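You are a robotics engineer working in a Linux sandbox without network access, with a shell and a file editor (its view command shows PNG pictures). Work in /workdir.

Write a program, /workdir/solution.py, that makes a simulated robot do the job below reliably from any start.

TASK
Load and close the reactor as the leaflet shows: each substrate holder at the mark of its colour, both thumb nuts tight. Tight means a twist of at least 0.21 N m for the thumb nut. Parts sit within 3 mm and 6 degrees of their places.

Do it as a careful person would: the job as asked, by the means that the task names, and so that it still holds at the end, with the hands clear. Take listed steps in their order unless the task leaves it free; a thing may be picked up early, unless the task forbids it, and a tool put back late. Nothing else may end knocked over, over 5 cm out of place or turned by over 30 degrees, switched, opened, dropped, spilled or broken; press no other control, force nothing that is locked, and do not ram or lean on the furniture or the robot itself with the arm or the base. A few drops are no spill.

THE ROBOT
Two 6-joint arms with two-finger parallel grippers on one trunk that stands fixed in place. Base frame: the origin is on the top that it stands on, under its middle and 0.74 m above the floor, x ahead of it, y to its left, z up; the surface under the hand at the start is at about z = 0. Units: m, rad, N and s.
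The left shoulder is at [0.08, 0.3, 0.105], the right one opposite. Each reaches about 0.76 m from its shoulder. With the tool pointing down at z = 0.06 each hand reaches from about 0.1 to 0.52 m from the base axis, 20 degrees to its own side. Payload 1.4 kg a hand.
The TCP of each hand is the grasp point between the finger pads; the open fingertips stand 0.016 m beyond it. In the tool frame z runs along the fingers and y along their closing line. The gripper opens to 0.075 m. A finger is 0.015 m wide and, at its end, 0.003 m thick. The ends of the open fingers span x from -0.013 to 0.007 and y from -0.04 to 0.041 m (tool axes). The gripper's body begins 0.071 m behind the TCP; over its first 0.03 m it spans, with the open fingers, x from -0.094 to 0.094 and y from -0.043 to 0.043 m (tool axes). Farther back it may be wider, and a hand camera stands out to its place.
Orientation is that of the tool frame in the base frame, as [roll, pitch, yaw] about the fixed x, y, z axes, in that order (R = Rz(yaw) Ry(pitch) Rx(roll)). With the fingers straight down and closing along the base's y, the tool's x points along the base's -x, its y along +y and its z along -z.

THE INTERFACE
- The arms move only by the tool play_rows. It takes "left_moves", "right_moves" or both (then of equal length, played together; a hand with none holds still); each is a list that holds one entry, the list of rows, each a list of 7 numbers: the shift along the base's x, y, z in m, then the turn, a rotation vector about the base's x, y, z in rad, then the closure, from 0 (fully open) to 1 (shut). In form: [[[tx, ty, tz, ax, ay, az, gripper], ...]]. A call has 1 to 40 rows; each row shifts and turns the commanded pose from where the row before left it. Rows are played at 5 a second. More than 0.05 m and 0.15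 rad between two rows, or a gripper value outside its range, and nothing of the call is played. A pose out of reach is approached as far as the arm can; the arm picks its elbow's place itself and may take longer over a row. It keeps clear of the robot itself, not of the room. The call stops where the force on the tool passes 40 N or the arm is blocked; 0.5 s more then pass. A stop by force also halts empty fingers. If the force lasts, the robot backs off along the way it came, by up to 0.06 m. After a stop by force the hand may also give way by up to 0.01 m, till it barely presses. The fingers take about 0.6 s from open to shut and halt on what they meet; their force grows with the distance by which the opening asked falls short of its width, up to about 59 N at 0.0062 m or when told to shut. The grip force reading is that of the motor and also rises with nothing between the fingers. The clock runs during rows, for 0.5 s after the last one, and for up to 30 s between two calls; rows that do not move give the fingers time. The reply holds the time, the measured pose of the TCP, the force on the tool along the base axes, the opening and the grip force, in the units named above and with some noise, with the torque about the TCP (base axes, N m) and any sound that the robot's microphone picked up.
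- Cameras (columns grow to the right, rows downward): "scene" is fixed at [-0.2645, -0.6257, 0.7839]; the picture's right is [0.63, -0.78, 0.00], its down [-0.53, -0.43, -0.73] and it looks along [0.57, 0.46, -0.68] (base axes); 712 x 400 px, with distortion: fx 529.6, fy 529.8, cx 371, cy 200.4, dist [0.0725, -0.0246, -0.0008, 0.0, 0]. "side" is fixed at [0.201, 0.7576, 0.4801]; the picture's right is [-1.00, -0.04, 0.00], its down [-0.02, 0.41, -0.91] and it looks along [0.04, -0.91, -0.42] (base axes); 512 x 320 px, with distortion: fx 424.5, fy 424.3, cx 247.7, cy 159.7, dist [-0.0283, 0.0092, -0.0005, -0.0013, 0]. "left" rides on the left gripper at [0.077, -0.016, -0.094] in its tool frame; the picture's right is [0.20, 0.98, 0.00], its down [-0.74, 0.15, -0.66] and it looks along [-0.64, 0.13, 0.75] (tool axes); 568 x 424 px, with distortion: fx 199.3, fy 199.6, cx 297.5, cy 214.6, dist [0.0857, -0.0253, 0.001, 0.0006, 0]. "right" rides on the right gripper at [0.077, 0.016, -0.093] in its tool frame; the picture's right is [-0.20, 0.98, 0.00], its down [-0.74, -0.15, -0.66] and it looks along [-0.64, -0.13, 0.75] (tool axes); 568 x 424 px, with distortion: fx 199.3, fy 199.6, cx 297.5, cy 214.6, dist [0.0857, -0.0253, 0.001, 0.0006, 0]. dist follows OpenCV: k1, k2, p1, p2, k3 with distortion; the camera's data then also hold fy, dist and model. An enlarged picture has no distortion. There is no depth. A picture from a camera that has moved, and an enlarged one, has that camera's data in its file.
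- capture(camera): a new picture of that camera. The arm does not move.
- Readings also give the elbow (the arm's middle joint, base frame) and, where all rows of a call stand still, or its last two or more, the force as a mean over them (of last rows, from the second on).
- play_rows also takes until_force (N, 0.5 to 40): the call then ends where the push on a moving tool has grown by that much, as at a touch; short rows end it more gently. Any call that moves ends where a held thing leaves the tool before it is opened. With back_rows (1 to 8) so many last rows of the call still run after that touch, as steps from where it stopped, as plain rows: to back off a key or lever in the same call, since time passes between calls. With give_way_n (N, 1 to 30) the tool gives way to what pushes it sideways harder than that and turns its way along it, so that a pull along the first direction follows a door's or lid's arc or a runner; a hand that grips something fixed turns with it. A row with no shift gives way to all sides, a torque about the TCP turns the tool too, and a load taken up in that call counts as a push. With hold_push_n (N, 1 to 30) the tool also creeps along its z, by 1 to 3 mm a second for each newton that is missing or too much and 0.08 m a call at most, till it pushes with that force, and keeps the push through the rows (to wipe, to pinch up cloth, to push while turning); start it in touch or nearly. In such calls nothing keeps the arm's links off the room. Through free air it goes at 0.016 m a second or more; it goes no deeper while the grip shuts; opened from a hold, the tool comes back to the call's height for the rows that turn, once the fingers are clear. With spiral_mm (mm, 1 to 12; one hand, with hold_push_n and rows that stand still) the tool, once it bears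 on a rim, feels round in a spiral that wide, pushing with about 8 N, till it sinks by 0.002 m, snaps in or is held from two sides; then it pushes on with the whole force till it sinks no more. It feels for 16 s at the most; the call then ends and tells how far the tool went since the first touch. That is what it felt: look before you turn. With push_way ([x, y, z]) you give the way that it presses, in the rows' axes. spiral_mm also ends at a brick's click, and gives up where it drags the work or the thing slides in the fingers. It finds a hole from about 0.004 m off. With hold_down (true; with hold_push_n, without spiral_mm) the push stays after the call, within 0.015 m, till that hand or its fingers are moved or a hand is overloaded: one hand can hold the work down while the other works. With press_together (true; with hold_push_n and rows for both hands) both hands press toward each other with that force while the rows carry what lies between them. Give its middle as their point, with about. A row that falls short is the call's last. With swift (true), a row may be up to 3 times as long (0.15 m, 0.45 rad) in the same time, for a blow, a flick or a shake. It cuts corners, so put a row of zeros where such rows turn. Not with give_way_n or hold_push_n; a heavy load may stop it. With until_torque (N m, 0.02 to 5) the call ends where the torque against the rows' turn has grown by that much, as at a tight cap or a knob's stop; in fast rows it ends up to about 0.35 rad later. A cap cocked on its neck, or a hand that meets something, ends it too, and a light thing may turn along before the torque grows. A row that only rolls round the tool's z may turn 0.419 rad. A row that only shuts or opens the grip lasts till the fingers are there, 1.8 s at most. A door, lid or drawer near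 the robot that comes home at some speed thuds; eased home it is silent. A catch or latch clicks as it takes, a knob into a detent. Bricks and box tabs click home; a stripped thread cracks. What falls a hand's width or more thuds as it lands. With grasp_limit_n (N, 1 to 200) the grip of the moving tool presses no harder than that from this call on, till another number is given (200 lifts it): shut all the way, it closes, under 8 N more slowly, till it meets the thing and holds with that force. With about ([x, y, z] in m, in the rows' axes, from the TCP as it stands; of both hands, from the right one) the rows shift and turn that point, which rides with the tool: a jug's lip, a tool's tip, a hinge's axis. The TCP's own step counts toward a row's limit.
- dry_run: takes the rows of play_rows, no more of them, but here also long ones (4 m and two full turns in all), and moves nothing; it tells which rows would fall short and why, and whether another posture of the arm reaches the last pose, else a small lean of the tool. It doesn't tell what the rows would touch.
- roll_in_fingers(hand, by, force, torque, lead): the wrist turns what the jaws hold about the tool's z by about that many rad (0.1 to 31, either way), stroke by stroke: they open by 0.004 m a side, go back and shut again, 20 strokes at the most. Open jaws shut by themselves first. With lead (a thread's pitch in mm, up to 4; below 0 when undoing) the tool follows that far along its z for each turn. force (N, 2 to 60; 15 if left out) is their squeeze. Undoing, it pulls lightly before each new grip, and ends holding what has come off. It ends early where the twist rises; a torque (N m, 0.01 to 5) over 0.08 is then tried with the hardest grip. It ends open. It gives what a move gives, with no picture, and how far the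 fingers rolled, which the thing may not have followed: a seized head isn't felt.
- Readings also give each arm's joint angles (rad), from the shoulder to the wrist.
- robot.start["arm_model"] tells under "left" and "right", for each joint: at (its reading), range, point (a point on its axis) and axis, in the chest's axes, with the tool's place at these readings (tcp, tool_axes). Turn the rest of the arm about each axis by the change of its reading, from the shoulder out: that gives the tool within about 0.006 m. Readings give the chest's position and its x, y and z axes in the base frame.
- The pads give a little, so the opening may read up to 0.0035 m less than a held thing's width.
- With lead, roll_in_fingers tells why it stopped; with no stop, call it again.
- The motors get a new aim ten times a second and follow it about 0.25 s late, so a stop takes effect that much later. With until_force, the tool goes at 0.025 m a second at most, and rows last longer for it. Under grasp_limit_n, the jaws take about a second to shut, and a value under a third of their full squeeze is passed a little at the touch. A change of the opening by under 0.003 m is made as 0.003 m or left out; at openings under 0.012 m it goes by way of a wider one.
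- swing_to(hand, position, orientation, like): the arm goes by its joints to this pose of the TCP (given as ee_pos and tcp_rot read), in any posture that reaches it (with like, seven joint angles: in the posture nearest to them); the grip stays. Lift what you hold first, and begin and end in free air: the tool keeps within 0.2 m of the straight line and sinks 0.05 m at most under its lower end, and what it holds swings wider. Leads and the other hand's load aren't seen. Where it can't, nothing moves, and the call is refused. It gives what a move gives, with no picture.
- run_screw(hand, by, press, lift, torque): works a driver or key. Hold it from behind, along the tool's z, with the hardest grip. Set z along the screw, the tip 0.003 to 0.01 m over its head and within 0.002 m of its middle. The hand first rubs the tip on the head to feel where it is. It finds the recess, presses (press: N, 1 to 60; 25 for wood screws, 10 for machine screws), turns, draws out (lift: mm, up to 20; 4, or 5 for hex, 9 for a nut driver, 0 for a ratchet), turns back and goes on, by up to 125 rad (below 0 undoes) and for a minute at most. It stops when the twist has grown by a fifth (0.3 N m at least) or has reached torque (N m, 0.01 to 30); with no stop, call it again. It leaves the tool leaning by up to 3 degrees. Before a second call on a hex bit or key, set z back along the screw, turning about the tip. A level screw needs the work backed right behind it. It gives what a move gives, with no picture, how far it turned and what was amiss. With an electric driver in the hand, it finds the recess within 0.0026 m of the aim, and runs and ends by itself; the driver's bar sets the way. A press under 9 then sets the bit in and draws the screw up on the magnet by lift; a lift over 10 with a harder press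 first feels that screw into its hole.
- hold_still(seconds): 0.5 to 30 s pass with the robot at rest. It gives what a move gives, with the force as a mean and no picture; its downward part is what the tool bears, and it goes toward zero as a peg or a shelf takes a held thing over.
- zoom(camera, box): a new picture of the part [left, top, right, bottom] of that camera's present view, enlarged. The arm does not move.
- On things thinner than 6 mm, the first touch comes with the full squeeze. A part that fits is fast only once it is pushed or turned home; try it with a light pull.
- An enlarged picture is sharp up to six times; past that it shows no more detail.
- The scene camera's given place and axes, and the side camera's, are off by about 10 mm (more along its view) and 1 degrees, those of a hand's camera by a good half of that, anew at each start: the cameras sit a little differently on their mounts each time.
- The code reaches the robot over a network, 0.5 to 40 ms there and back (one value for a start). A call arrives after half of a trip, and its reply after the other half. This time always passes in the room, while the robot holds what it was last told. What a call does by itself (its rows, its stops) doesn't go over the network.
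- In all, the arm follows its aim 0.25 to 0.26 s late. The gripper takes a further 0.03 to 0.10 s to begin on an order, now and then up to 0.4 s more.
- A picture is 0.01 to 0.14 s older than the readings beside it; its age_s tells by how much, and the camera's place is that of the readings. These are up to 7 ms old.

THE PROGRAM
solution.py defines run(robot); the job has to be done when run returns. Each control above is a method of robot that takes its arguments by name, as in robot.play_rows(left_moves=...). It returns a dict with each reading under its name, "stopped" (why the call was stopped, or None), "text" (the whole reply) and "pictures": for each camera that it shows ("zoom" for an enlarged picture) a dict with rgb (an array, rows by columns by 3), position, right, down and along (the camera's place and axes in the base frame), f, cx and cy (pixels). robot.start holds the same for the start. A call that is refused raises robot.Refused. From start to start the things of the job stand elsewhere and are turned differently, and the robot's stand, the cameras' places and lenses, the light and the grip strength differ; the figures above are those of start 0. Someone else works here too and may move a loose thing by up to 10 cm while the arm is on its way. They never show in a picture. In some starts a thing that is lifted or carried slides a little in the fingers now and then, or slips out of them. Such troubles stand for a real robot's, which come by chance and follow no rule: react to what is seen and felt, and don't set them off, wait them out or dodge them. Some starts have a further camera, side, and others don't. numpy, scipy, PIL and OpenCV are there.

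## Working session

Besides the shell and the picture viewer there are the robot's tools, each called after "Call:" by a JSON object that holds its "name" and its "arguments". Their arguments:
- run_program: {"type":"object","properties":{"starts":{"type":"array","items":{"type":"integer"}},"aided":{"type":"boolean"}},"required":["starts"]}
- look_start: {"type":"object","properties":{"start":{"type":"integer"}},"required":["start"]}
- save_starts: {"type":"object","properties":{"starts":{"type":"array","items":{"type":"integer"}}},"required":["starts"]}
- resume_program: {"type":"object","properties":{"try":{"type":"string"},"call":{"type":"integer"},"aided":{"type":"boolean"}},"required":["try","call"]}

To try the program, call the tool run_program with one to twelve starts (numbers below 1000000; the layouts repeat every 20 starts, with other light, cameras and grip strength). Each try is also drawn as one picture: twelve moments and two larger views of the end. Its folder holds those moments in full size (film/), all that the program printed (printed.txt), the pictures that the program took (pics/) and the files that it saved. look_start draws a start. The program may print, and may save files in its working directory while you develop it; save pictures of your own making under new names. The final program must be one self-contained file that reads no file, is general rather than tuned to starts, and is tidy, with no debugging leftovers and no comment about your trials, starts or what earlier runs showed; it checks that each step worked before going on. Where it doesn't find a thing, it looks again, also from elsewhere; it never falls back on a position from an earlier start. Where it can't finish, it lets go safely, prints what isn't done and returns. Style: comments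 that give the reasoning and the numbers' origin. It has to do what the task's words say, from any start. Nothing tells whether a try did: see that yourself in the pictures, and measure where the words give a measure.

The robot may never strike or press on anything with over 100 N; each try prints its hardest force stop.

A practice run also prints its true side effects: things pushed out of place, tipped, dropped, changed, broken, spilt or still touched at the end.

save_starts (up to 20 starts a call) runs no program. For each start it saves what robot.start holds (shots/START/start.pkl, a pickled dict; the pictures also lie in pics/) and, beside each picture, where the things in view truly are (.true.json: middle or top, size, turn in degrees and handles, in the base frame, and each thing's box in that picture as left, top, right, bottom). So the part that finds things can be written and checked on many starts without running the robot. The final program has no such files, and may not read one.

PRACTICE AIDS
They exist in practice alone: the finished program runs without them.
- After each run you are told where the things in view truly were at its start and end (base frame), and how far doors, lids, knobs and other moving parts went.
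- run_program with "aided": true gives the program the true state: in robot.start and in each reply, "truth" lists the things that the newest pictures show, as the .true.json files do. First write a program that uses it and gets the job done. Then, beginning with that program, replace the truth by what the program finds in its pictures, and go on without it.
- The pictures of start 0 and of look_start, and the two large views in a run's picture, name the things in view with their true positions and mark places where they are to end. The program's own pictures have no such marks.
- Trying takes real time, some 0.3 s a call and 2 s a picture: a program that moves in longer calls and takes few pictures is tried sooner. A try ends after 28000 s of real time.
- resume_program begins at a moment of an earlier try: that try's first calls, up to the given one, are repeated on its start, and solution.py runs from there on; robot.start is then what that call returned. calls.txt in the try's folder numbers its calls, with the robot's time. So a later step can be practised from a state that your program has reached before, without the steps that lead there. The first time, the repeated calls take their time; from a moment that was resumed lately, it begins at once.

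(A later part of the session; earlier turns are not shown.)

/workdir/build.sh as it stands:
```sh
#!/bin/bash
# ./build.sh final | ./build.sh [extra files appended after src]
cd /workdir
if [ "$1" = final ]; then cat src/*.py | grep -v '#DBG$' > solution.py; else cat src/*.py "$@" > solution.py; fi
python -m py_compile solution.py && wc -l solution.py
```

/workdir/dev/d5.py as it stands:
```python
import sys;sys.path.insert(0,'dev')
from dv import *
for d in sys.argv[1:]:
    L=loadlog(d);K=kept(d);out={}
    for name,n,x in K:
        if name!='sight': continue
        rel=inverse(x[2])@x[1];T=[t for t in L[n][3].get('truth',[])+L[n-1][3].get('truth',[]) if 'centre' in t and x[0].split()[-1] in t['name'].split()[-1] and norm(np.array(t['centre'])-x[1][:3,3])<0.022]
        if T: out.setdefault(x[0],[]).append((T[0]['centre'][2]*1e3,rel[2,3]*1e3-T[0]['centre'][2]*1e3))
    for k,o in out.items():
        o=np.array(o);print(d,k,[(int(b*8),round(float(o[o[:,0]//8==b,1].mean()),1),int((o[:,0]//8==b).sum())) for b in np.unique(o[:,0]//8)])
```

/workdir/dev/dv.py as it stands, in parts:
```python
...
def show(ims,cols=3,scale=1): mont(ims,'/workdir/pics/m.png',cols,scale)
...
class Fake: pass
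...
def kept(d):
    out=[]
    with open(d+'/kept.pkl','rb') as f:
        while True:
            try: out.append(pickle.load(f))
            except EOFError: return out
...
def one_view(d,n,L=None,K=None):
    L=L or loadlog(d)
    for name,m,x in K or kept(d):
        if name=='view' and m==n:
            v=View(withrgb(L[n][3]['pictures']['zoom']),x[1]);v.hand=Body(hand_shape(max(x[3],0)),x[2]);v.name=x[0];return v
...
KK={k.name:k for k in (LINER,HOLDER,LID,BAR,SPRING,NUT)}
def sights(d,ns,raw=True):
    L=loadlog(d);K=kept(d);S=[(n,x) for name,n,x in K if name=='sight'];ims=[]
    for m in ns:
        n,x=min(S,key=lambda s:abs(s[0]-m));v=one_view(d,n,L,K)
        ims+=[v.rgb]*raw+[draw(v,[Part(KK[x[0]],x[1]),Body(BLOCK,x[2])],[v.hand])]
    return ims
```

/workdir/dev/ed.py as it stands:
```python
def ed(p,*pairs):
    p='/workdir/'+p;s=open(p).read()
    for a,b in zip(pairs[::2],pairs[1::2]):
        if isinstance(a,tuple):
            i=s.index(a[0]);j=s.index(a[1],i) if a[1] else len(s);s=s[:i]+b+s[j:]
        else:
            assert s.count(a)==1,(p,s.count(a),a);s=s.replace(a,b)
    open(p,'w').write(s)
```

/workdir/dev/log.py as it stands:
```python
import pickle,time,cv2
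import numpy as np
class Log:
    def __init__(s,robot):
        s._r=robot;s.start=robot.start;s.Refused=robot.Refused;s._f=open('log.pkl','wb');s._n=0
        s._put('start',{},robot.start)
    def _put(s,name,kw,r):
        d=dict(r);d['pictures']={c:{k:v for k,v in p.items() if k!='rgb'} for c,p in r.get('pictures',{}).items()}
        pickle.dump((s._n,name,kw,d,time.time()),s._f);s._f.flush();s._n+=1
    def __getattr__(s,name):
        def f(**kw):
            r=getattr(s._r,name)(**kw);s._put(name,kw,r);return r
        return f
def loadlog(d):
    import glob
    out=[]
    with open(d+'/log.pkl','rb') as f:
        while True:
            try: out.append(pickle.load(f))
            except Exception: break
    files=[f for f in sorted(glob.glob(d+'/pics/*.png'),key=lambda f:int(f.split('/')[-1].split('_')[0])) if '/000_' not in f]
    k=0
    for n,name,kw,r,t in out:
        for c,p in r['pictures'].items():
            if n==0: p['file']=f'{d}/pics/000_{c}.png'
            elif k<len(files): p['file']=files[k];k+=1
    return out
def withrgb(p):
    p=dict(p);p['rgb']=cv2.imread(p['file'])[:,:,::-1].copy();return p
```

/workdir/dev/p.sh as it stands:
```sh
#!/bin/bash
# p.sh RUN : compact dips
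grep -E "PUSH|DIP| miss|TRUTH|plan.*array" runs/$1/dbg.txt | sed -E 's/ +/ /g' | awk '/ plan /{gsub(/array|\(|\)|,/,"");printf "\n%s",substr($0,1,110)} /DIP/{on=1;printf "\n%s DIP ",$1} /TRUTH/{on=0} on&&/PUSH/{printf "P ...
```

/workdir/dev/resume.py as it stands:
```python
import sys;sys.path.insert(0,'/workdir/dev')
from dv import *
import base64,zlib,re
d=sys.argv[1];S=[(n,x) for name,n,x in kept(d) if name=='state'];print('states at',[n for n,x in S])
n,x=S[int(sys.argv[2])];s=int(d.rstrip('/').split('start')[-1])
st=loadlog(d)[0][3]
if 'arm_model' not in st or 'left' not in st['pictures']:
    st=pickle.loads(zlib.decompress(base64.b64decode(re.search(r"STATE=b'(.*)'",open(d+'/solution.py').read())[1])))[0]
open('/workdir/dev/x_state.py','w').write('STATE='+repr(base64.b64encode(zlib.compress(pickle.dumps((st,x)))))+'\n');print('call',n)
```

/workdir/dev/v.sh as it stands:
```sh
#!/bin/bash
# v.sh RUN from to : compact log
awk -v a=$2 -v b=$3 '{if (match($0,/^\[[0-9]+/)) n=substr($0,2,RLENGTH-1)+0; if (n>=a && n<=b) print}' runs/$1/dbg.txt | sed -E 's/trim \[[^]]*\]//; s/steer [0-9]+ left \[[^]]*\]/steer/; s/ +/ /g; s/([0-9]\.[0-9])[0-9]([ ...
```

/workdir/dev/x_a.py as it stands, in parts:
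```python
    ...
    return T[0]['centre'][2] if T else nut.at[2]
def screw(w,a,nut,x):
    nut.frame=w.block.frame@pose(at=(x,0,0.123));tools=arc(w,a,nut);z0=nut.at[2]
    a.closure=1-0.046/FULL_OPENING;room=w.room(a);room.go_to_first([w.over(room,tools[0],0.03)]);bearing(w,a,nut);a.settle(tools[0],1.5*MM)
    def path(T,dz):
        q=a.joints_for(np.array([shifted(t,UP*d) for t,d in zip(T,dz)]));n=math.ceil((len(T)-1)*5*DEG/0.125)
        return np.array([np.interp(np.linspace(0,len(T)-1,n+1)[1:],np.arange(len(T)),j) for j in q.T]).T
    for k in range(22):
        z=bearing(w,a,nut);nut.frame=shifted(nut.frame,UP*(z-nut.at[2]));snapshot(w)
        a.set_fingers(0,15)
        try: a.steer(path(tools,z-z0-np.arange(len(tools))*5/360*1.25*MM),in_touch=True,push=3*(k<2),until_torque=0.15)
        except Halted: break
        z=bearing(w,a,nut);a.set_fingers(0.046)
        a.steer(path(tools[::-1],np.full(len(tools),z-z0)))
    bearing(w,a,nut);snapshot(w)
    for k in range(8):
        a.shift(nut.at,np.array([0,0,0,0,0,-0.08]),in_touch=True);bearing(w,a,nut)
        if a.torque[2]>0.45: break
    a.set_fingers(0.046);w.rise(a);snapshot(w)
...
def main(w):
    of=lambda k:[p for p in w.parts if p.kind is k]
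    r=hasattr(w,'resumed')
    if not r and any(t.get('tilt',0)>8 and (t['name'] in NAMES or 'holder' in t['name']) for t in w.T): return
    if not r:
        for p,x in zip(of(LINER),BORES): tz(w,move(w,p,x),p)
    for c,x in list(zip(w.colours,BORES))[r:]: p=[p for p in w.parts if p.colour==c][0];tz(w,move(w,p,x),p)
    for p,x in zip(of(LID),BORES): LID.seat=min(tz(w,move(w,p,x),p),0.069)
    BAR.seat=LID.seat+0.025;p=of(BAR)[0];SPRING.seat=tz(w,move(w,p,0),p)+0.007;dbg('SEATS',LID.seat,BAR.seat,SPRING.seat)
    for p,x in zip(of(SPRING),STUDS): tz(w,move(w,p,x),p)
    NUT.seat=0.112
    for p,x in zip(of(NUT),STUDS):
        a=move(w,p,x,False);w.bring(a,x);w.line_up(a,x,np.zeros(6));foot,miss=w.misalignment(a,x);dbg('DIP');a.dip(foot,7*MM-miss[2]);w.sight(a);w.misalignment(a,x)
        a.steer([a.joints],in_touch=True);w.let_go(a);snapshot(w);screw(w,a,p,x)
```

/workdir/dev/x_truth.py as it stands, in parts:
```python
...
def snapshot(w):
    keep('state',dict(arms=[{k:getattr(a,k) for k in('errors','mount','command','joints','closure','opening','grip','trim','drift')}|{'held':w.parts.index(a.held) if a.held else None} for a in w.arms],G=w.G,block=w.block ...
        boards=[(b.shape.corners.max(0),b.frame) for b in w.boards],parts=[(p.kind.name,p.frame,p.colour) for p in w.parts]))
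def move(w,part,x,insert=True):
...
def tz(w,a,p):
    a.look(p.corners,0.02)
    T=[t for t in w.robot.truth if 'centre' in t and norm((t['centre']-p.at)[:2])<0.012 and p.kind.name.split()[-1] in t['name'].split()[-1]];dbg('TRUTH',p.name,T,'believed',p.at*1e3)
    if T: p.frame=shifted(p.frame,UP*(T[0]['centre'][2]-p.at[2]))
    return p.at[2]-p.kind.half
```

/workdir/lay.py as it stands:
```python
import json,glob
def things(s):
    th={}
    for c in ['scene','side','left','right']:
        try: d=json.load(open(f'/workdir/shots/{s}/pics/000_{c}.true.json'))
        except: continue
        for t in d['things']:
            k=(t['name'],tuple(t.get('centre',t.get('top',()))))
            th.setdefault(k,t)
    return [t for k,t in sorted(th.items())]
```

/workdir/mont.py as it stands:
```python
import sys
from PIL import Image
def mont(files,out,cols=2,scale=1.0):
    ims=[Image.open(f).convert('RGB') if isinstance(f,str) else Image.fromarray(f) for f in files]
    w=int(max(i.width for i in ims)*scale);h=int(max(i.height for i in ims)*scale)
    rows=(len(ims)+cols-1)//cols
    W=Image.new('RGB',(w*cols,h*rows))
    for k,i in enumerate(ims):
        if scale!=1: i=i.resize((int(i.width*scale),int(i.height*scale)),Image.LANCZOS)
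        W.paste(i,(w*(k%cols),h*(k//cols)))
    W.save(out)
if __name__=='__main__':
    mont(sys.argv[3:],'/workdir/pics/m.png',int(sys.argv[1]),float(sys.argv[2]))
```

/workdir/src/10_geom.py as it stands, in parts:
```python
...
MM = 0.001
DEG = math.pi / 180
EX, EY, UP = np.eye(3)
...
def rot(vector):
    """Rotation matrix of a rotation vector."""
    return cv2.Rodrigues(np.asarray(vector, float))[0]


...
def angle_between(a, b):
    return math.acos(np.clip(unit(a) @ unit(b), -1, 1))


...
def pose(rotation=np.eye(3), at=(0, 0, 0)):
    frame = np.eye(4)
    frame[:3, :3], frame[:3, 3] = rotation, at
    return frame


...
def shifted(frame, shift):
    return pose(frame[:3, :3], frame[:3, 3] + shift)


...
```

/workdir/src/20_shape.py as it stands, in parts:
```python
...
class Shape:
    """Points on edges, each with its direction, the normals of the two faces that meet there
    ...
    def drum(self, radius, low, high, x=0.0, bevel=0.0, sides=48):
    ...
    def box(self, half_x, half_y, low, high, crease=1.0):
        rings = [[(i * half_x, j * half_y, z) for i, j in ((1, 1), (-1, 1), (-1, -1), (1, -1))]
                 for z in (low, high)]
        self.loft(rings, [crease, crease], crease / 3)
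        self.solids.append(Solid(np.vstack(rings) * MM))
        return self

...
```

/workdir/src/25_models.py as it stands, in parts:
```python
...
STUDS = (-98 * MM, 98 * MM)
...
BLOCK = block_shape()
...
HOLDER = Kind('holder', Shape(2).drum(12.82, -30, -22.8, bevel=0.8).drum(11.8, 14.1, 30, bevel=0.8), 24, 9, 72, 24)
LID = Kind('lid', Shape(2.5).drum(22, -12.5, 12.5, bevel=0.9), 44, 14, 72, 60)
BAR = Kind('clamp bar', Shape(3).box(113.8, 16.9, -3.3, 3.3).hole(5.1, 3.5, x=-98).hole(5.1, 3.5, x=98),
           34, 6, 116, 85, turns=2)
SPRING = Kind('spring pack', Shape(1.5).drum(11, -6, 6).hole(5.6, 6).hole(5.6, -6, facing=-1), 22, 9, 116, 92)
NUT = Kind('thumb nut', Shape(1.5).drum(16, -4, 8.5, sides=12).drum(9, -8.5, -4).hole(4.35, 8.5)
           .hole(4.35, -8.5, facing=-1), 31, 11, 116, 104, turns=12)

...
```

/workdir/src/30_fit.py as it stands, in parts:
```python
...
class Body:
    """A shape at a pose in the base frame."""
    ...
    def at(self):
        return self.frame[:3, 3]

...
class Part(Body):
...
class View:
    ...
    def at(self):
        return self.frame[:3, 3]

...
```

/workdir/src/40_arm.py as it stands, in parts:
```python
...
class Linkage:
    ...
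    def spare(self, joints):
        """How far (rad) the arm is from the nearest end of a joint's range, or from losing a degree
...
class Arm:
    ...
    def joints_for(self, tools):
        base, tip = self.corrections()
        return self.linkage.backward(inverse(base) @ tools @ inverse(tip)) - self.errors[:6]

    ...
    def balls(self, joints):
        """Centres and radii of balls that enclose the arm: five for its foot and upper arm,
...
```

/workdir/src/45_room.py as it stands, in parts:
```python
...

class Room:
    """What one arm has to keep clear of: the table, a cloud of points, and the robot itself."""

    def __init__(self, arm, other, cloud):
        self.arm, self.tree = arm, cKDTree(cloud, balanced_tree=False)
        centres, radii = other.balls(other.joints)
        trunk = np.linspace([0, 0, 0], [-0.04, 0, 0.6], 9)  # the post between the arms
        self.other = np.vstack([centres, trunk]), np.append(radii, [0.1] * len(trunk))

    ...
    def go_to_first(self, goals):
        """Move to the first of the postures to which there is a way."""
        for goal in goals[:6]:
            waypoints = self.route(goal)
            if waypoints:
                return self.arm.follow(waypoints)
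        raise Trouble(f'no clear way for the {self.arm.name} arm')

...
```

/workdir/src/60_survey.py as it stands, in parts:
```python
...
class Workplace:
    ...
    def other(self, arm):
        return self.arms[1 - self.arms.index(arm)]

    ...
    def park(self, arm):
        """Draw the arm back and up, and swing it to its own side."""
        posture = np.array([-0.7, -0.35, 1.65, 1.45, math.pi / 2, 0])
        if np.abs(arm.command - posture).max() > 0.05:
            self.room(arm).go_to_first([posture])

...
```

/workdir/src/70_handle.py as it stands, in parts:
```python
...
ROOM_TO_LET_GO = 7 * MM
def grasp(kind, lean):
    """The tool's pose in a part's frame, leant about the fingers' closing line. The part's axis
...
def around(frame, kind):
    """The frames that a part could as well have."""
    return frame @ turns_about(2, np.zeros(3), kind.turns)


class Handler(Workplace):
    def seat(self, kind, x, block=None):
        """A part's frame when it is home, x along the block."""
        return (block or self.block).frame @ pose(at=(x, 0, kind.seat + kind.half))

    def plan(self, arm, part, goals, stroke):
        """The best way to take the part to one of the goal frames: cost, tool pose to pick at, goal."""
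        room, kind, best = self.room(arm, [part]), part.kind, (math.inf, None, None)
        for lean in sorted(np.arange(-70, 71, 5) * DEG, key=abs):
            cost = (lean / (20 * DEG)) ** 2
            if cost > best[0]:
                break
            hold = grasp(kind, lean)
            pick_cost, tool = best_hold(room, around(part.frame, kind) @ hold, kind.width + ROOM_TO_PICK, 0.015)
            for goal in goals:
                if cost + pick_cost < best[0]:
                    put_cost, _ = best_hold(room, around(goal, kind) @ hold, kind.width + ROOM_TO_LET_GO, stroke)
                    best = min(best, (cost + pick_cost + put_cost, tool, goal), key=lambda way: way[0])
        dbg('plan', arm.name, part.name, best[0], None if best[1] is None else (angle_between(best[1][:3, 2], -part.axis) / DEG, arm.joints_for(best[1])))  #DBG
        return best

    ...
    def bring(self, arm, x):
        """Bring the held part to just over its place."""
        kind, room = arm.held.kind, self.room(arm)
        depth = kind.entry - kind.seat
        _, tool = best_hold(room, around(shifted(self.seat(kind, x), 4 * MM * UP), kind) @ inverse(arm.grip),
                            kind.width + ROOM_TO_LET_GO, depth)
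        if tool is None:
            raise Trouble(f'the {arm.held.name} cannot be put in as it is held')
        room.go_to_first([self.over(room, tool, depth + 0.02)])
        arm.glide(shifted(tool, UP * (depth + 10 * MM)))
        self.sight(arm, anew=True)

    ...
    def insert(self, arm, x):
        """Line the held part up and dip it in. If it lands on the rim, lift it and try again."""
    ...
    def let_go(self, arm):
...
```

Call:
{"name": "run_program", "arguments": {"starts": [2,12,14,9], "aided": true}}

```text
start 2: the program ran to its end; ended at 655 s after 454 calls; force stops 0; side effects: none; picture: runs/022_start2/film.png
truly, at the start (base frame, m): reactor block middle [0.339, -0.022, 0.058], turned 13.0 degrees; white liner middle [0.461, 0.328, 0.034], turned 66.0 degrees; blue substrate holder middle [0.286, 0.221, 0.038], turned -89.0 degrees; liner lid middle [0.379, 0.296, 0.021], turned -89.0 degrees; white liner middle [0.434, 0.251, 0.034], turned -6.0 degrees; orange substrate holder middle [0.271, 0.147, 0.038], turned 171.0 degrees; liner lid middle [0.361, 0.222, 0.021], turned -89.0 degrees; white liner middle [0.437, 0.15, 0.034], turned -89.0 degrees; green substrate holder middle [0.3, 0.282, 0.038], turned 150.0 degrees; liner lid middle [0.362, 0.149, 0.021], turned -89.0 degrees; clamp bar middle [0.402, -0.336, 0.024], turned -87.0 degrees; disc spring pack middle [0.317, -0.221, 0.014], turned -43.0 degrees; disc spring pack middle [0.246, -0.267, 0.006], turned 36.0 degrees; thumb nut middle [0.243, -0.328, 0.009], turned -18.0 degrees; thumb nut middle [0.316, -0.43, 0.017], turned -87.0 degrees; clamp board middle [0.352, -0.338, 0.01], turned -87.0 degrees
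truly, at the end (base frame, m): reactor block middle [0.339, -0.022, 0.058], turned 13.0 degrees; white liner middle [0.285, -0.034, 0.046], turned -153.0 degrees; blue substrate holder middle [0.286, -0.034, 0.054], turned -128.0 degrees; liner lid middle [0.284, -0.033, 0.077], turned -162.0 degrees; white liner middle [0.339, -0.021, 0.046], turned -46.0 degrees; orange substrate holder middle [0.339, -0.022, 0.054], turned 163.0 degrees; liner lid middle [0.338, -0.021, 0.078], turned -118.0 degrees; white liner middle [0.394, -0.009, 0.046], turned -91.0 degrees; green substrate holder middle [0.394, -0.008, 0.054], turned 115.0 degrees; liner lid middle [0.393, -0.009, 0.078], turned 53.0 degrees; clamp bar middle [0.402, -0.336, 0.024], turned -87.0 degrees; disc spring pack middle [0.317, -0.221, 0.014], turned -43.0 degrees; disc spring pack middle [0.246, -0.267, 0.006], turned 36.0 degrees; thumb nut middle [0.243, -0.328, 0.009], turned -18.0 degrees; thumb nut middle [0.316, -0.43, 0.017], turned -87.0 degrees; liner board middle [0.361, 0.222, 0.004], turned -89.0 degrees
EXC AttributeError("'NoneType' object has no attribute 'look'")

start 12: the program ran to its end; ended at 703 s after 478 calls; force stops 0; side effects: none; picture: runs/022_start12/film.png
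truly, at the start (base frame, m): reactor block middle [0.318, -0.089, 0.058], turned -107.0 degrees; white liner middle [0.383, 0.269, 0.034], turned -88.0 degrees; blue substrate holder middle [0.252, 0.201, 0.038], turned -44.0 degrees; liner lid middle [0.308, 0.266, 0.021], turned -88.0 degrees; white liner middle [0.419, 0.206, 0.034], turned 178.0 degrees; orange substrate holder middle [0.206, 0.141, 0.038], turned -107.0 degrees; liner lid middle [0.311, 0.193, 0.021], turned -88.0 degrees; white liner middle [0.389, 0.123, 0.034], turned -88.0 degrees; green substrate holder middle [0.22, 0.281, 0.038], turned -147.0 degrees; liner lid middle [0.297, 0.12, 0.021], turned 2.0 degrees; clamp bar middle [0.367, -0.429, 0.024], turned -89.0 degrees; disc spring pack middle [0.268, -0.269, 0.006], turned 128.0 degrees; disc spring pack middle [0.244, -0.378, 0.014], turned 9.0 degrees; thumb nut middle [0.321, -0.423, 0.017], turned 6.0 degrees; thumb nut middle [0.191, -0.429, 0.009], turned -66.0 degrees; reactor leaflet middle [0.573, -0.301, 0.133], turned -89.0 degrees
truly, at the end (base frame, m): reactor block middle [0.318, -0.089, 0.058], turned -107.0 degrees; white liner middle [0.334, -0.035, 0.046], turned 17.0 degrees; blue substrate holder middle [0.333, -0.035, 0.054], turned -58.0 degrees; liner lid middle [0.333, -0.034, 0.078], turned -171.0 degrees; white liner middle [0.317, -0.089, 0.046], turned 125.0 degrees; liner lid middle [0.318, -0.089, 0.078], turned 172.0 degrees; white liner middle [0.302, -0.143, 0.046], turned -100.0 degrees; green substrate holder middle [0.302, -0.143, 0.054], turned 103.0 degrees; liner lid middle [0.302, -0.144, 0.078], turned 43.0 degrees; clamp bar middle [0.367, -0.429, 0.024], turned -89.0 degrees; disc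 spring pack middle [0.268, -0.269, 0.006], turned 128.0 degrees; disc spring pack middle [0.244, -0.378, 0.014], turned 9.0 degrees; thumb nut middle [0.321, -0.423, 0.017], turned 6.0 degrees; thumb nut middle [0.191, -0.429, 0.009], turned -66.0 degrees; clamp board middle [0.317, -0.429, 0.01], turned -89.0 degrees; reactor leaflet middle [0.573, -0.301, 0.133], turned -89.0 degrees
EXC AttributeError("'NoneType' object has no attribute 'look'")

start 14: the program ran to its end; ended at 692 s after 477 calls; force stops 0; side effects: none; picture: runs/022_start14/film.png
truly, at the start (base frame, m): reactor block middle [0.315, 0.008, 0.058], turned -127.0 degrees; white liner middle [0.435, 0.38, 0.034], turned -169.0 degrees; blue substrate holder middle [0.305, 0.277, 0.038], turned -85.0 degrees; liner lid middle [0.376, 0.372, 0.021], turned -81.0 degrees; white liner middle [0.439, 0.28, 0.034], turned -152.0 degrees; orange substrate holder middle [0.311, 0.205, 0.038], turned -85.0 degrees; liner lid middle [0.379, 0.283, 0.021], turned -85.0 degrees; white liner middle [0.46, 0.217, 0.034], turned -85.0 degrees; green substrate holder middle [0.298, 0.35, 0.038], turned -85.0 degrees; liner lid middle [0.385, 0.211, 0.021], turned -85.0 degrees; clamp bar middle [0.414, -0.266, 0.024], turned -82.0 degrees; disc spring pack middle [0.291, -0.186, 0.014], turned -161.0 degrees; disc spring pack middle [0.371, -0.3, 0.014], turned 108.0 degrees; thumb nut middle [0.329, -0.303, 0.017], turned -82.0 degrees; thumb nut middle [0.287, -0.354, 0.017], turned 12.0 degrees; liner board middle [0.379, 0.283, 0.004], turned -85.0 degrees
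truly, at the end (base frame, m): reactor block middle [0.315, 0.008, 0.058], turned -127.0 degrees; white liner middle [0.349, 0.053, 0.046], turned 84.0 degrees; blue substrate holder middle [0.349, 0.054, 0.054], turned -127.0 degrees; liner lid middle [0.349, 0.053, 0.078], turned -133.0 degrees; white liner middle [0.316, 0.008, 0.046], turned 160.0 degrees; orange substrate holder middle [0.315, 0.008, 0.054], turned -110.0 degrees; liner lid middle [0.316, 0.008, 0.078], turned -119.0 degrees; white liner middle [0.282, -0.037, 0.046], turned -141.0 degrees; green substrate holder middle [0.281, -0.038, 0.054], turned -158.0 degrees; liner lid middle [0.281, -0.037, 0.077], turned 83.0 degrees; clamp bar middle [0.414, -0.266, 0.024], turned -82.0 degrees; disc spring pack middle [0.291, -0.186, 0.014], turned -161.0 degrees; disc spring pack middle [0.371, -0.3, 0.014], turned 108.0 degrees; thumb nut middle [0.329, -0.303, 0.017], turned -82.0 degrees; thumb nut middle [0.287, -0.354, 0.017], turned 12.0 degrees; yellow lens cloth middle [0.28, -0.582, 0.022], its own corners [[0.246, -0.501, 0.001], [0.237, -0.574, 0.018], [0.296, -0.715, 0.001], [0.249, -0.598, 0.028]], 18% lying open
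EXC AttributeError("'NoneType' object has no attribute 'look'")

start 9: the program ran to its end; ended at 815 s after 590 calls; force stops 0; side effects: none; picture: runs/022_start9/film.png
truly, at the start (base frame, m): reactor block middle [0.36, -0.052, 0.058], turned -170.0 degrees; white liner middle [0.38, 0.243, 0.034], turned -87.0 degrees; blue substrate holder middle [0.211, 0.161, 0.038], turned 4.0 degrees; liner lid middle [0.292, 0.247, 0.021], turned -85.0 degrees; white liner middle [0.373, 0.181, 0.034], turned -85.0 degrees; orange substrate holder middle [0.244, 0.123, 0.038], turned -168.0 degrees; liner lid middle [0.298, 0.175, 0.021], turned -85.0 degrees; white liner middle [0.379, 0.108, 0.034], turned -85.0 degrees; green substrate holder middle [0.209, 0.257, 0.038], turned -152.0 degrees; liner lid middle [0.304, 0.102, 0.021], turned -85.0 degrees; clamp bar middle [0.362, -0.371, 0.024], turned -82.0 degrees; disc spring pack middle [0.292, -0.286, 0.014], turned 102.0 degrees; disc spring pack middle [0.221, -0.331, 0.014], turned 154.0 degrees; thumb nut middle [0.252, -0.42, 0.017], turned -163.0 degrees; thumb nut middle [0.196, -0.462, 0.009], turned -70.0 degrees; clamp board middle [0.313, -0.378, 0.01], turned -82.0 degrees
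truly, at the end (base frame, m): reactor block middle [0.36, -0.052, 0.058], turned -170.0 degrees; white liner middle [0.415, -0.043, 0.046], turned -73.0 degrees; blue substrate holder middle [0.416, -0.044, 0.054], turned -60.0 degrees; liner lid middle [0.416, -0.043, 0.078], turned 174.0 degrees; white liner middle [0.36, -0.052, 0.046], turned -115.0 degrees; orange substrate holder middle [0.36, -0.052, 0.054], turned -122.0 degrees; liner lid middle [0.36, -0.051, 0.078], turned 39.0 degrees; white liner middle [0.305, -0.061, 0.046], turned -112.0 degrees; green substrate holder middle [0.305, -0.062, 0.054], turned 120.0 degrees; liner lid middle [0.305, -0.061, 0.077], turned 99.0 degrees; clamp bar middle [0.362, -0.371, 0.024], turned -82.0 degrees; disc spring pack middle [0.292, -0.286, 0.014], turned 102.0 degrees; disc spring pack middle [0.221, -0.331, 0.014], turned 154.0 degrees; thumb nut middle [0.252, -0.42, 0.017], turned -163.0 degrees; thumb nut middle [0.196, -0.462, 0.009], turned -70.0 degrees; clamp board middle [0.313, -0.378, 0.01], turned -82.0 degrees
EXC AttributeError("'NoneType' object has no attribute 'look'")
```

```bash
cd /workdir; python dev/d5.py runs/022_start{2,9,12,14} | python -c "
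import sys,ast
for l in sys.stdin:
    a,b,c=l.split(' ',2);c=ast.literal_eval(c);print(a[-7:],b,round(sum(x[1]*x[2] for x in c)/sum(x[2] for x in c),1),end='; ')
"; dev/p.sh 022_start9 | sed -E 's/\|[-0-9 ]+\)/)/g' | grep -v "plan right" | cut -c1-230; for s in 2 12 14; do grep -c "DIP" runs/022_start$s/dbg.txt; done;  grep -h "grip " runs/022_start*/dbg.txt | awk '{print int($4*10)}' | sort | uniq -c | xargs;  grep -h "bearings " runs/022_start*/dbg.txt | awk '{print int($4*10)}' | sort | uniq -c | xargs; grep -h waiting runs/022_start*/dbg.txt | wc -l
```

```text
_start2 liner -0.1; _start2 holder -0.4; _start2 lid 0.7; _start9 liner 0.1; _start9 holder 0.1; _start9 lid 0.7; start12 liner 0.3; start12 holder -0.0; start12 lid 0.2; start14 liner -0.0; start14 holder -0.5; start14 lid 0.4; 
[88 146s] plan left liner 2.49 29.99999999999999 [ 0.06 0.04 2.05 0.72 1.17 -0.89]
[122 DIP (0.5 -1.4 -0.5) P5 (0.9 -0.8 18.9) P5 (0.1 -0.6 35.3) P10 (0.1 -0.4 35.2) (0.1 -0.2 35.2) 
[141 221s] plan left liner 1.41 20.00000000000001 [ 0.37 0.09 1.98 0.7  1.55 -0.08]
[169 DIP (2.1 0.5 -0.6) (1.3 -0.3 -2.4) (1.7 0.5 -1.4) (-0.3 0.8 -7.0) (-0.3 0.8 -7.0) 
[179 DIP (-0.7 0.9 4.7) P0 (-0.4 0.5 19.5) P0 (-0.6 0.8 31.8) P0 (-0.7 0.7 35.0) P5 (-1.0 0.1 36.5) P10 (-1.1 0.9 36.4) (-0.9 0.3 36.5) 
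[204 298s] plan left liner 0.6425 9.999999999999975 [0.35 0.35 1.7  1.05 1.39 1.64]
[234 DIP (1.9 1.5 0.4) (1.2 1.9 -1.7) (-1.1 -0.7 -6.6) (-1.6 -0.5 -5.4) (1.4 -0.6 -3.6) (1.2 0.3 -4.1) (-0.6 -0.4 -3.6) (-0.3 -1.3 -2.2) (-0.4 -0.6 -1.6) (-0.1 -1.2 -1.4) (1.4 0.5 -4.6) (-0.6 -0.4 -5.1) 
[256 DIP (-0.8 -0.7 4.7) P0 (0.1 -0.9 18.9) P0 (-0.2 -0.3 32.4) P0 (-0.2 -0.3 35.9) P5 (-0.5 -0.8 36.0) P10 (-0.6 -1.4 36.5) (-0.8 -1.7 36.7) 
[281 391s] plan left blue holder 2.677 30.000000000000018 [ 0.98 -0.4  2.34 0.99 2.05 1.15]
[306 DIP (0.1 0.9 4.2) P0 (-0.9 -1.2 16.7) P0 (0.2 -2.2 31.8) P0 (-1.1 -1.4 45.5) P5 (1.5 -2.1 47.2) P5 (1.1 -1.4 47.1) (2.1 -2.0 46.7) 
[331 456s] plan left orange holder 1.813 25.000000000000004 [ 0.66 -0.18 2.19 0.88 1.19 -1.03]
[353 DIP (-0.3 0.8 1.8) P5 (-0.6 -0.9 19.8) P5 (-1.4 -0.1 42.0) P5 (-1.2 1.4 48.6) P5 (-2.7 2.0 48.7) (-3.4 2.8 48.0) 
[375 516s] plan left green holder 1.331 20.00000000000001 [ 0.39 -0.6  2.44 1.05 1.83 0.82]
[400 DIP (-3.5 -3.3 -0.3) (-3.2 -3.4 -3.1) (0.9 -1.2 -3.3) (-1.9 0.6 -4.3) (0.1 0.6 -5.0) (0.1 0.6 -5.0) 
[411 DIP (0.3 0.8 1.9) P5 (-0.3 -1.6 18.4) P5 (0.1 -2.3 37.1) P5 (0.1 -1.3 47.7) P5 (-0.4 -0.8 47.5) (-0.3 -0.6 47.4) 
[433 598s] plan left lid 2.177 25.000000000000004 [ 0.39 -0.1  2.26 0.94 2.01 1.49]
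[468 DIP (-1.8 0.2 -0.4) (-1.9 0.3 -0.6) (-0.7 -0.2 -0.8) (-0.3 -0.1 -2.0) (-0.5 0.1 -7.7) (-0.5 0.1 -7.7) 
[483 DIP (0.2 -0.5 2.6) P5 (-0.8 0.1 3.6) P10 (-0.1 0.1 6.4) P15 (0.2 0.1 6.4) P20 (-0.7 0.1 6.8) P25 (-0.6 -0.0 6.8) (-0.4 -0.2 6.4) 
[508 690s] plan left lid 1.195 14.999999999999995 [0.17 0.08 2.19 0.88 1.31 1.44]
[534 DIP (0.3 -0.8 5.8) P5 (-0.5 -0.1 6.1) P10 (-0.4 -0.9 6.3) (-0.3 -1.0 6.3) 
[550 756s] plan left lid 0.461 4.999999999999992 [ 0.87 0.22 1.96 0.95 1.66 -1.51]
[573 DIP (0.6 0.3 0.7) P5 (0.6 -0.2 6.0) P10 (-0.2 0.3 6.2) (-0.1 0.2 6.3) 
10
9
9
1 5 13 6 61 7 138 8 120 9
55 7 148 8 130 9
30
```

```bash
cd /workdir && cat >> dev/dv.py <<'E'
def world(d,idx=-1):
    S=[x for name,n,x in kept(d) if name=='state'][idx];rb=Fake();rb.start=loadlog(d)[0][3];w=Handler(rb)
    w.block=Body(BLOCK,S['block']);w.colours=S['colours'];w.G=S.get('G');w.heaps=S['heaps']
    w.boards=[Body(Shape(5).box(c[0]*1e3,c[1]*1e3,0,8),f) for c,f in S['boards']];w.parts=[Part(KK[k],f,c) for k,f,c in S['parts']]
    for a,x in zip(w.arms,S['arms']): a.__dict__.update(x);a.held=None if x['held'] is None else w.parts[x['held']]
    return w
E
cat > dev/d6.py <<'E'
import sys;sys.path.insert(0,'dev')
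from dv import *
w=world('runs/022_start2');BAR.seat=.09
for a in w.arms: a.errors=a.errors*0;a.drift=np.eye(4);a.joints=np.array([-0.7, -0.35, 1.65, 1.45, math.pi / 2, 0])
print(w.arms[1].linkage.range.T)
def sp(a,T): 
    q=a.joints_for(T);return np.where(q[:,2]>0.9,a.linkage.spare(q),-1)
for s in range(20):
    T={t['name']:t for t in things(s)}
    if 'reactor block' not in T: print(s,'?');continue
    fr=lambda t,z:pose(rot(UP*t['yaw']*DEG),t['centre'][:2]+[z]);row=''
    for name,a,F in (('pick',w.arms[1],[fr(T['clamp bar'],z) for z in(.024,.04)]),('putR',w.arms[1],[fr(T['reactor block'],z) for z in (.094,.125)]),('putL',w.arms[0],[fr(T['reactor block'],z) for z in (.094,.125)])):
        row+=' '+name+' '
        for lean in range(-45,46,5):
            m=np.minimum(*[sp(a,around(f,BAR)@grasp(BAR,lean*DEG)) for f in F]).max()
            row+='.' if m<0 else str(min(9,int(m/0.03)))
    print('%2d'%s,row)
E
python dev/d6.py
```

```text
[[-2.58 -1.54  0.03 -1.54  0.03 -2.06]
 [ 3.02  2.06  3.05  1.54  3.11  2.06]]
 0  pick 9999999999999999999 putR 999999997520....... putL ...................
 1  pick 9999999999999999999 putR 99999998630........ putL 999...........00000
 2  pick 9999999999999999999 putR 999999951.......... putL 9998642..0246789999
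 3  pick 9999999999999999999 putR 9999999864101345678 putL 999998.............
 4  pick 9999999999999999999 putR 999999997531..01345 putL 9.............44555
 5  pick 5799999999999999999 putR 9999999741......... putL 999.............0..
 6  pick 9999999999999999999 putR 4566666655667777766 putL 999999.............
 7  pick 5899999999999999999 putR 99999973........... putL 9999986421245678899
 8  pick 9999999999999999999 putR 9999998631..0112334 putL 9999995............
 9  pick 9999999999999999999 putR 999999962.......... putL 9996.......24556677
10  pick 9999999999999999999 putR 99999999741........ putL ...................
11  pick 9999999999999999999 putR 99999999742........ putL ................011
12  pick 9999999999999999999 putR 9999999852......... putL 9999...............
13  pick 6999999999999999999 putR ..01122223333322110 putL 999999961..........
14  pick 6899999999999999999 putR 99999995........... putL 3333332212334455555
15  pick 9999999999999999999 putR 9999999865334679999 putL 9999997............
16  pick 8999999999999999999 putR 9999998530....00111 putL 999996.............
17  pick 9999999999976789999 putR 1233444444555554433 putL ...................
18  pick 8999999999999999999 putR 999999962.......... putL ..............23456
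19  pick 8999999999999999999 putR 9999999730......... putL 999996.........0000
```

```bash
cd /workdir && python - <<'E'
import sys;sys.path.insert(0,'dev')
from ed import ed
ed('src/25_models.py','drum(22, -12.5, 12.5, bevel=0.9), 44, 14, 72, 60)','drum(22.12, -12.5, 12.5, bevel=0.9), 44, 14, 72, 65)','34, 6, 116, 85','34, 8, 116, 90','22, 9, 116, 92','22, 9, 116, 97','116, 104','116, 109')
ed('src/70_handle.py',"around(goal, kind) @ hold,","around(shifted(goal, 3 * MM * UP), kind) @ hold,","around(shifted(self.seat(kind, x), 4 * MM * UP), kind)","around(shifted(self.seat(kind, x), 6 * MM * UP), kind)","kind.width + ROOM_TO_LET_GO, depth)","kind.width + ROOM_TO_LET_GO, depth - 4 * MM)","(depth + 10 * MM)","(depth + 8 * MM)")
ed('dev/x_a.py',("    r=hasattr(w,'resumed')","    NUT.seat=0.112"),'''    todo=lambda k:[p for p in of(k) if p.at[2]<0.06]
    for p in todo(BAR): tz(w,move(w,p,0),p)
    for p,x in zip(of(SPRING),STUDS):
        if p.at[2]<0.06: tz(w,move(w,p,x),p)
''',"w.let_go(a);snapshot(w);screw(w,a,p,x)","w.let_go(a);snapshot(w);screw(w,a,p,x,2)\n    for p,x in zip(of(NUT),STUDS): screw(w,a,p,x,12)",
"def screw(w,a,nut,x):","def screw(w,a,nut,x,N):","for k in range(22):","for k in range(N):","    for k in range(8):\n        a.shift","    for k in range(8*(N>2)):\n        a.shift")
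E
python dev/resume.py runs/022_start12 -1; ./build.sh dev/x_state.py dev/x_truth.py dev/x_a.py; python - <<'E'
import sys;sys.path.insert(0,'dev')
from dv import *
w=world('runs/022_start12')
for p in w.parts:
    if p.kind in (BAR,SPRING,NUT):
        for x in ([0] if p.kind is BAR else STUDS):
            t=time.time();c,T,_=w.plan(w.arms[1],p,[w.seat(p.kind,x)],p.kind.entry-p.kind.seat+4*MM);print(p.name,x,round(c,1),None if T is None else round(angle_between(T[:3,2],-UP)/DEG),round(time.time()-t,1))
E
```

```text
states at [82, 133, 172, 210, 250, 294, 338, 381, 426, 475]
call 475
1518 solution.py
clamp bar 0 inf None 0.1
spring pack -0.098 inf None 0.4
spring pack 0.098 inf None 0.4
spring pack -0.098 inf None 1.1
spring pack 0.098 inf None 1.1
thumb nut -0.098 inf None 0.4
thumb nut 0.098 inf None 0.4
thumb nut -0.098 inf None 0.2
thumb nut 0.098 inf None 0.2
```

```bash
cd /workdir && python - <<'E'
import sys;sys.path.insert(0,'dev')
from ed import ed
ed('src/45_room.py','other.balls(other.joints)','other.balls(PARKED)','class Room:','''PARKED = np.array([-0.7, -0.35, 1.65, 1.45, math.pi / 2, 0])  # drawn back, and swung to its own side


class Room:''')
ed('src/60_survey.py',"        posture = np.array([-0.7, -0.35, 1.65, 1.45, math.pi / 2, 0])\n","","arm.command - posture","arm.command - PARKED","go_to_first([posture])","go_to_first([PARKED])")
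E
./build.sh dev/x_state.py dev/x_truth.py dev/x_a.py; python - <<'E'
import sys;sys.path.insert(0,'dev')
from dv import *
w=world('runs/022_start12')
for p in w.parts:
    if p.kind in (BAR,SPRING,NUT):
        for x in ([0] if p.kind is BAR else STUDS):
            t=time.time();c,T,_=w.plan(w.arms[1],p,[w.seat(p.kind,x)],p.kind.entry-p.kind.seat+4*MM);print(p.name,x,round(c,1),None if T is None else round(angle_between(T[:3,2],-UP)/DEG),round(time.time()-t,1))
E
```

```text
1520 solution.py
clamp bar 0 1.6 5 0.1
spring pack -0.098 1.0 15 0.5
spring pack 0.098 0.4 5 0.5
spring pack -0.098 1.0 15 0.8
spring pack 0.098 0.4 5 0.6
thumb nut -0.098 1.1 15 0.2
thumb nut 0.098 0.4 5 0.2
thumb nut -0.098 1.1 15 0.1
thumb nut 0.098 0.4 5 0.1
```

Call:
{"name": "resume_program", "arguments": {"try": "022_start12", "call": 475, "aided": true}}

```text
start 12: the program ran to its end; ended at 902 s after 146 calls; force stops 0; side effects: none; picture: runs/023_start12/film.png
truly, at the start (base frame, m): reactor block middle [0.318, -0.089, 0.058], turned -107.0 degrees; white liner middle [0.383, 0.269, 0.034], turned -88.0 degrees; blue substrate holder middle [0.252, 0.201, 0.038], turned -44.0 degrees; liner lid middle [0.308, 0.266, 0.021], turned -88.0 degrees; white liner middle [0.419, 0.206, 0.034], turned 178.0 degrees; orange substrate holder middle [0.206, 0.141, 0.038], turned -107.0 degrees; liner lid middle [0.311, 0.193, 0.021], turned -88.0 degrees; white liner middle [0.389, 0.123, 0.034], turned -88.0 degrees; green substrate holder middle [0.22, 0.281, 0.038], turned -147.0 degrees; liner lid middle [0.297, 0.12, 0.021], turned 2.0 degrees; clamp bar middle [0.367, -0.429, 0.024], turned -89.0 degrees; disc spring pack middle [0.268, -0.269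, 0.006], turned 128.0 degrees; disc spring pack middle [0.244, -0.378, 0.014], turned 9.0 degrees; thumb nut middle [0.321, -0.423, 0.017], turned 6.0 degrees; thumb nut middle [0.191, -0.429, 0.009], turned -66.0 degrees; reactor leaflet middle [0.573, -0.301, 0.133], turned -89.0 degrees
truly, at the end (base frame, m): reactor block middle [0.318, -0.089, 0.058], turned -107.0 degrees; white liner middle [0.334, -0.035, 0.046], turned 17.0 degrees; blue substrate holder middle [0.333, -0.035, 0.054], turned -58.0 degrees; liner lid middle [0.333, -0.034, 0.077], turned -170.0 degrees; white liner middle [0.317, -0.089, 0.046], turned 125.0 degrees; liner lid middle [0.317, -0.089, 0.077], turned 170.0 degrees; white liner middle [0.302, -0.143, 0.046], turned -99.0 degrees; green substrate holder middle [0.302, -0.143, 0.054], turned 104.0 degrees; liner lid middle [0.302, -0.143, 0.078], turned 43.0 degrees; clamp bar middle [0.319, -0.089, 0.094], turned 74.0 degrees; disc spring pack middle [0.345, 0.004, 0.103], turned -148.0 degrees; disc spring pack middle [0.289, -0.183, 0.103], turned -9.0 degrees; thumb nut middle [0.418, -0.362, 0.01], turned -98.0 degrees; thumb nut middle [0.191, -0.429, 0.009], turned -66.0 degrees; reactor leaflet middle [0.573, -0.301, 0.133], turned -89.0 degrees; clamp board middle [0.317, -0.43, 0.01], turned -89.0 degrees
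EXC Halted('the right arm stopped: stopped in row 6 (right hand): the held thing left the tool; the commanded pose is now the measured one')
```

```bash
cd /workdir; python dev/d5.py runs/023_start12; dev/p.sh 023_start12 | cut -c1-420; dev/v.sh 023_start12 0 30 140 | grep -vE "bearings"| head -24; dev/v.sh 023_start12 40 150 110 | grep -E "pick|fingers|REPLY";  grep -h "grip " runs/023_start12/dbg.txt | awk '{printf "%.2f ", $4}'
```

```text
runs/023_start12 clamp bar [(96, 0.7, 4), (112, -1.0, 2), (120, -0.6, 5), (128, -0.6, 1)]
runs/023_start12 spring pack [(96, 0.7, 6), (112, 0.9, 2), (120, 0.5, 1), (128, 0.8, 3), (136, -0.2, 1)]

[0 703s] plan right clamp bar 1.593 4.999999999999992 [-0.47 0.33 1.79 0.98 1.65 1.11]
[28 DIP (2.8 -1.5 1.1|0 14) (2.9 -1.3 -5.8|-15 31) (1.5 -1.1 -6.4|-7 46) (2.9 -1.6 -4.2|-10 16) (0.3 -1.3 -5.1|-7 13) (1.5 -0.2 -5.4|-2 12) (-0.0 -0.0 -5.9|-2 18) (-0.0 -0.0 -5.9|-2 18) 
[43 DIP (-1.0 -0.2 6.4|11 -8) P0 (-0.9 -1.8 18.7|10 1) P0 (-1.8 -2.4 21.6|-8 13) P5 (-1.9 -2.5 21.6|-6 10) (-1.9 -2.4 21.5|-5 10) 
[62 783s] plan right spring pack 0.9531 15.000000000000018 [ 0.15 -0.22 2.44 0.75 1.76 0.89]
[83 DIP (-0.2 -0.0 8.3|17 -9) P0 (0.4 -0.4 18.6|-4 6) P5 (0.4 0.4 19.0|-1 -4) (0.3 0.3 18.9|0 -4) 
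[99 832s] plan right spring pack 0.3915 0.0 [-0.46 -0.02 2.26 0.9  1.57 0.28]
[121 DIP (-0.7 0.6 7.0|20 -34) P0 (0.7 -0.2 17.9|-2 6) P5 (0.7 0.3 17.9|-4 0) (0.8 0.3 17.8|-6 -0) 
[137 886s] plan right thumb nut 1.161 15.000000000000018 [-0.44 0.07 2.12 0.73 1.44 -0.5 ]
a=move(w,p,x,False);w.bring(a,x);w.line_up(a,x,np.zeros(6));foot,miss=w.misalignment(a,x);dbg('DIP');a.dip(foot,7*MM-miss[2]);w.sight(a);w.misalignment(a,x) DIP (0.0 0.0 0.0|0 0) 
[0 703s] plan left clamp bar inf None
[0 703s] plan right clamp bar 1.593 (4.999999999999992, array([-0.47, 0.33, 1.79, 0.98, 1.65, 1.1]))
[3 711s] pick clamp bar (0.9186046511627907, 172) [-2.9 -5.2 0.2 -1.0 -0.0 -2.8]
[4 714s] steer [-3.8 0.4 -0.9] F [-0.5 0.5 -0.5] [ 0.0 -0.0 0.0]
[5 716s] steer [-0.2 0.3 0.2] F [ 0.5 -0.4 -0.1] [ 0.0 -0.0 -0.0]
[6 716s] pick clamp bar (0.9064327485380117, 171) [-0.2 -1.4 0.1 -1.2 -0.1 -3.2]
[7 718s] steer [-0.1 1.9 0.1 ] F [-1.6 0.6 -0.7] [0.0 0. 0. ]
[8 720s] steer [0.9 0.5 0.3] F [ 0.5 -0.8 -0.5] [-0.0 0. -0.0]
[9 721s] fingers 0 0.0337 56.4
[9 721s] gripped 0.0337 [ 1.6 0.6 11.4] [ -85.4 2.4 -996.3]
[10 723s] steer [ 3.7 -1.8 8.1] F [-1. 0.3 -4.6] [-0.0 -0.0 0.0]
[12 731s] steer [-1.0 -0.5 2.1] F [ 2.5 1.4 -2.7] [ 0. 0.0 -0.0]
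[14 731s] grip 0.9095 [3.1 0.0 9.8] [-87. 3.]
[14 731s] miss [ -2.9 0.7 -12.0 1.9 -1.8 7.3] [([0.32, -0.092, 0.132], 1)]
[15 734s] steer [1.1 0.3 2.0] F [ 2. 1.5 -2.4] [-0.0 -0.0 -0.0]
[17 734s] grip 0.8573 [ 3.8 0.0 10.4] [-79. 4.]
[17 734s] miss [ 1.6 1.1 -2.1 -16.5 12.1 0.4 ] [([0.315, -0.092, 0.122], 1)]
[17 734s] NUDGE [ 1.5 1.0 0. -11.8 6.9 0.4 ]
[18 736s] steer [ 0.7 -0.1 0.4] F [-0.1 -1.2 -4.7] [0.0 0.0 0.0]
[18 736s] miss [ 0.8 -0.0 -1.5 -18.4 17.1 -1.4] [([0.316, -0.091, 0.122], 2)]
[19 738s] steer [ 2.0 0.9 -0.9 ] F [-1.8 -2.1 -5.1] [ 0.0 -0.0 -0.0]
[21 738s] grip 0.8936 [ 3.9 0.0 10.3] [-80. 5.]
[21 738s] miss [ 1.6 1.0 -6.3 -13.2 12.3 1.0] [([0.315, -0.092, 0.126], 1)]
[21 738s] NUDGE [ 1.3 0.8 0. 0.5 -2.7 1.0]
[59 781s] fingers 0.041 0.0407 0.1
[64 788s] pick spring pack (0.971892433188786, 107) [-1.3 -1.5 1.2 -1.4 0.0 -0. ]
[66 791s] pick spring pack (0.9266214594934825, 108) [-0.1 -0.0 -0.0 -1.1 -0.2 0.0]
[68 794s] fingers 0 0.0204 56.1
[96 830s] fingers 0.029 0.0294 0
[101 837s] pick spring pack (0.9618142805993557, 106) [-3.7 -1.2 1.9 -1.4 0.2 -0.0]
[104 841s] pick spring pack (0.900240641357116, 107) [ 0.8 0.0 0.2 -1.0 0.2 0.0]
[107 847s] fingers 0 0.0204 56.1
[134 883s] fingers 0.029 0.0294 0.2
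[139 890s] pick thumb nut (0.9339369140880208, 142) [-2.9 -3.9 0.7 0.0 -0.5 -0.0]
[142 894s] pick thumb nut (0.9854332838259953, 142) [-0.3 0.9 0.4 0.1 -0.3 0.0]
[144 898s] fingers 0 0.0309 55.4
[146 902s] REPLY play_rows stopped in row 6 (right hand): the held thing left the tool; the commanded pose is 
0.91 0.86 0.89 0.93 0.92 0.94 0.91 0.92 0.91 0.94 0.96 0.95 0.91 0.89 0.88 0.90 0.95 0.93 0.91 0.98 0.96 0.94 0.93 0.97 0.98 
```

```bash
cd /workdir && python -c "
import sys;sys.path.insert(0,'dev')
from dv import *
d='runs/023_start12';show([one_view(d,3).rgb]+sights(d,[21,54],False),3,0.9);print('ok')"; dev/v.sh 023_start12 27 58 120 | grep -E "grip|miss" | sed -n '1,6p;22,34p'
```

```text
ok
[27 752s] miss [ 0.8 -0.1 -6.3 -6.5 28.8 4.2] [([0.315, -0.091, 0.126], 2)]
[28 754s] miss [ 1.5 -1.3 -6.3 -6.3 29.3 -7.7] [([0.315, -0.09, 0.126], 2)]
[31 756s] grip 0.9 [ 4.1 0.0 10.4] [-70. 6.]
[31 756s] miss [ 2.7 -1.4 1.1 0.1 13.9 -9.5] [([0.314, -0.089, 0.119], 1)]
[34 758s] grip 0.9168 [ 4.1 0.0 10.4] [-70. 7.]
[34 758s] miss [ 2.8 -1.2 -5.8 -15.2 31.3 -8.8] [([0.314, -0.089, 0.126], 2)]
[55 777s] miss [-1.8 -2.4 21.6 -5.8 10.1 2.0] [([0.319, -0.089, 0.097], 1)]
[58 779s] grip 0.9506 [3.2 0.1 9.7] [-71. 11.]
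[58 779s] miss [-1.8 -2.4 21.4 -5.4 9.9 2.3] [([0.319, -0.089, 0.097], 1)]
```

View /workdir/pics/m.png

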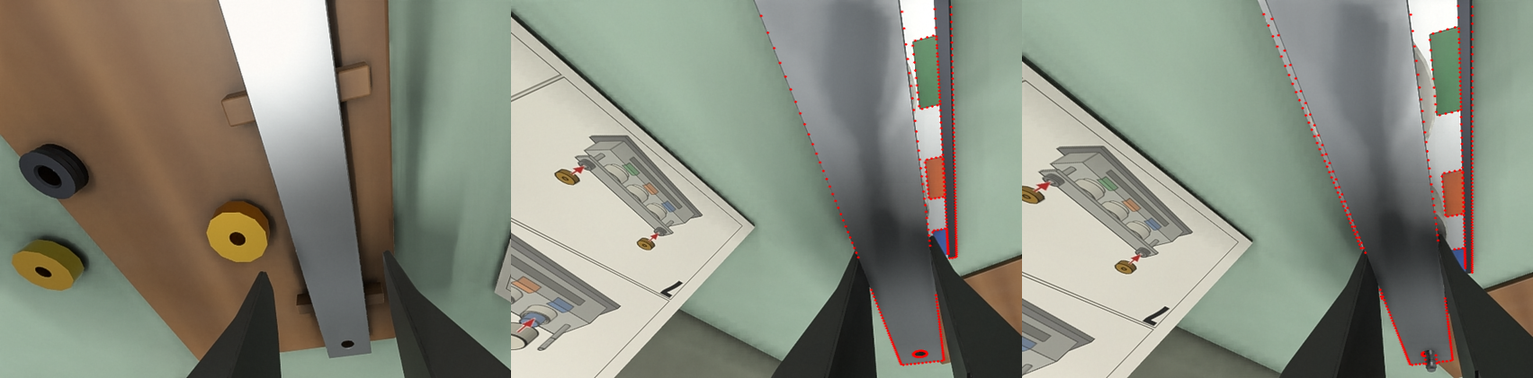

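```bash
cd /workdir
python dev/resume.py runs/023_start12 -1; ./build.sh dev/x_state.py dev/x_truth.py dev/x_a.py; head -3 runs/023_start12/calls.txt | cut -c1-150; tail -1 runs/023_start12/calls.txt | cut -c1-100
```

```text
states at [60, 97, 135, 145]
call 145
1520 solution.py
1 2.4 s play_rows
2 4.7 s play_rows
3 6.7 s play_rows
621 902.0 s play_rows
```

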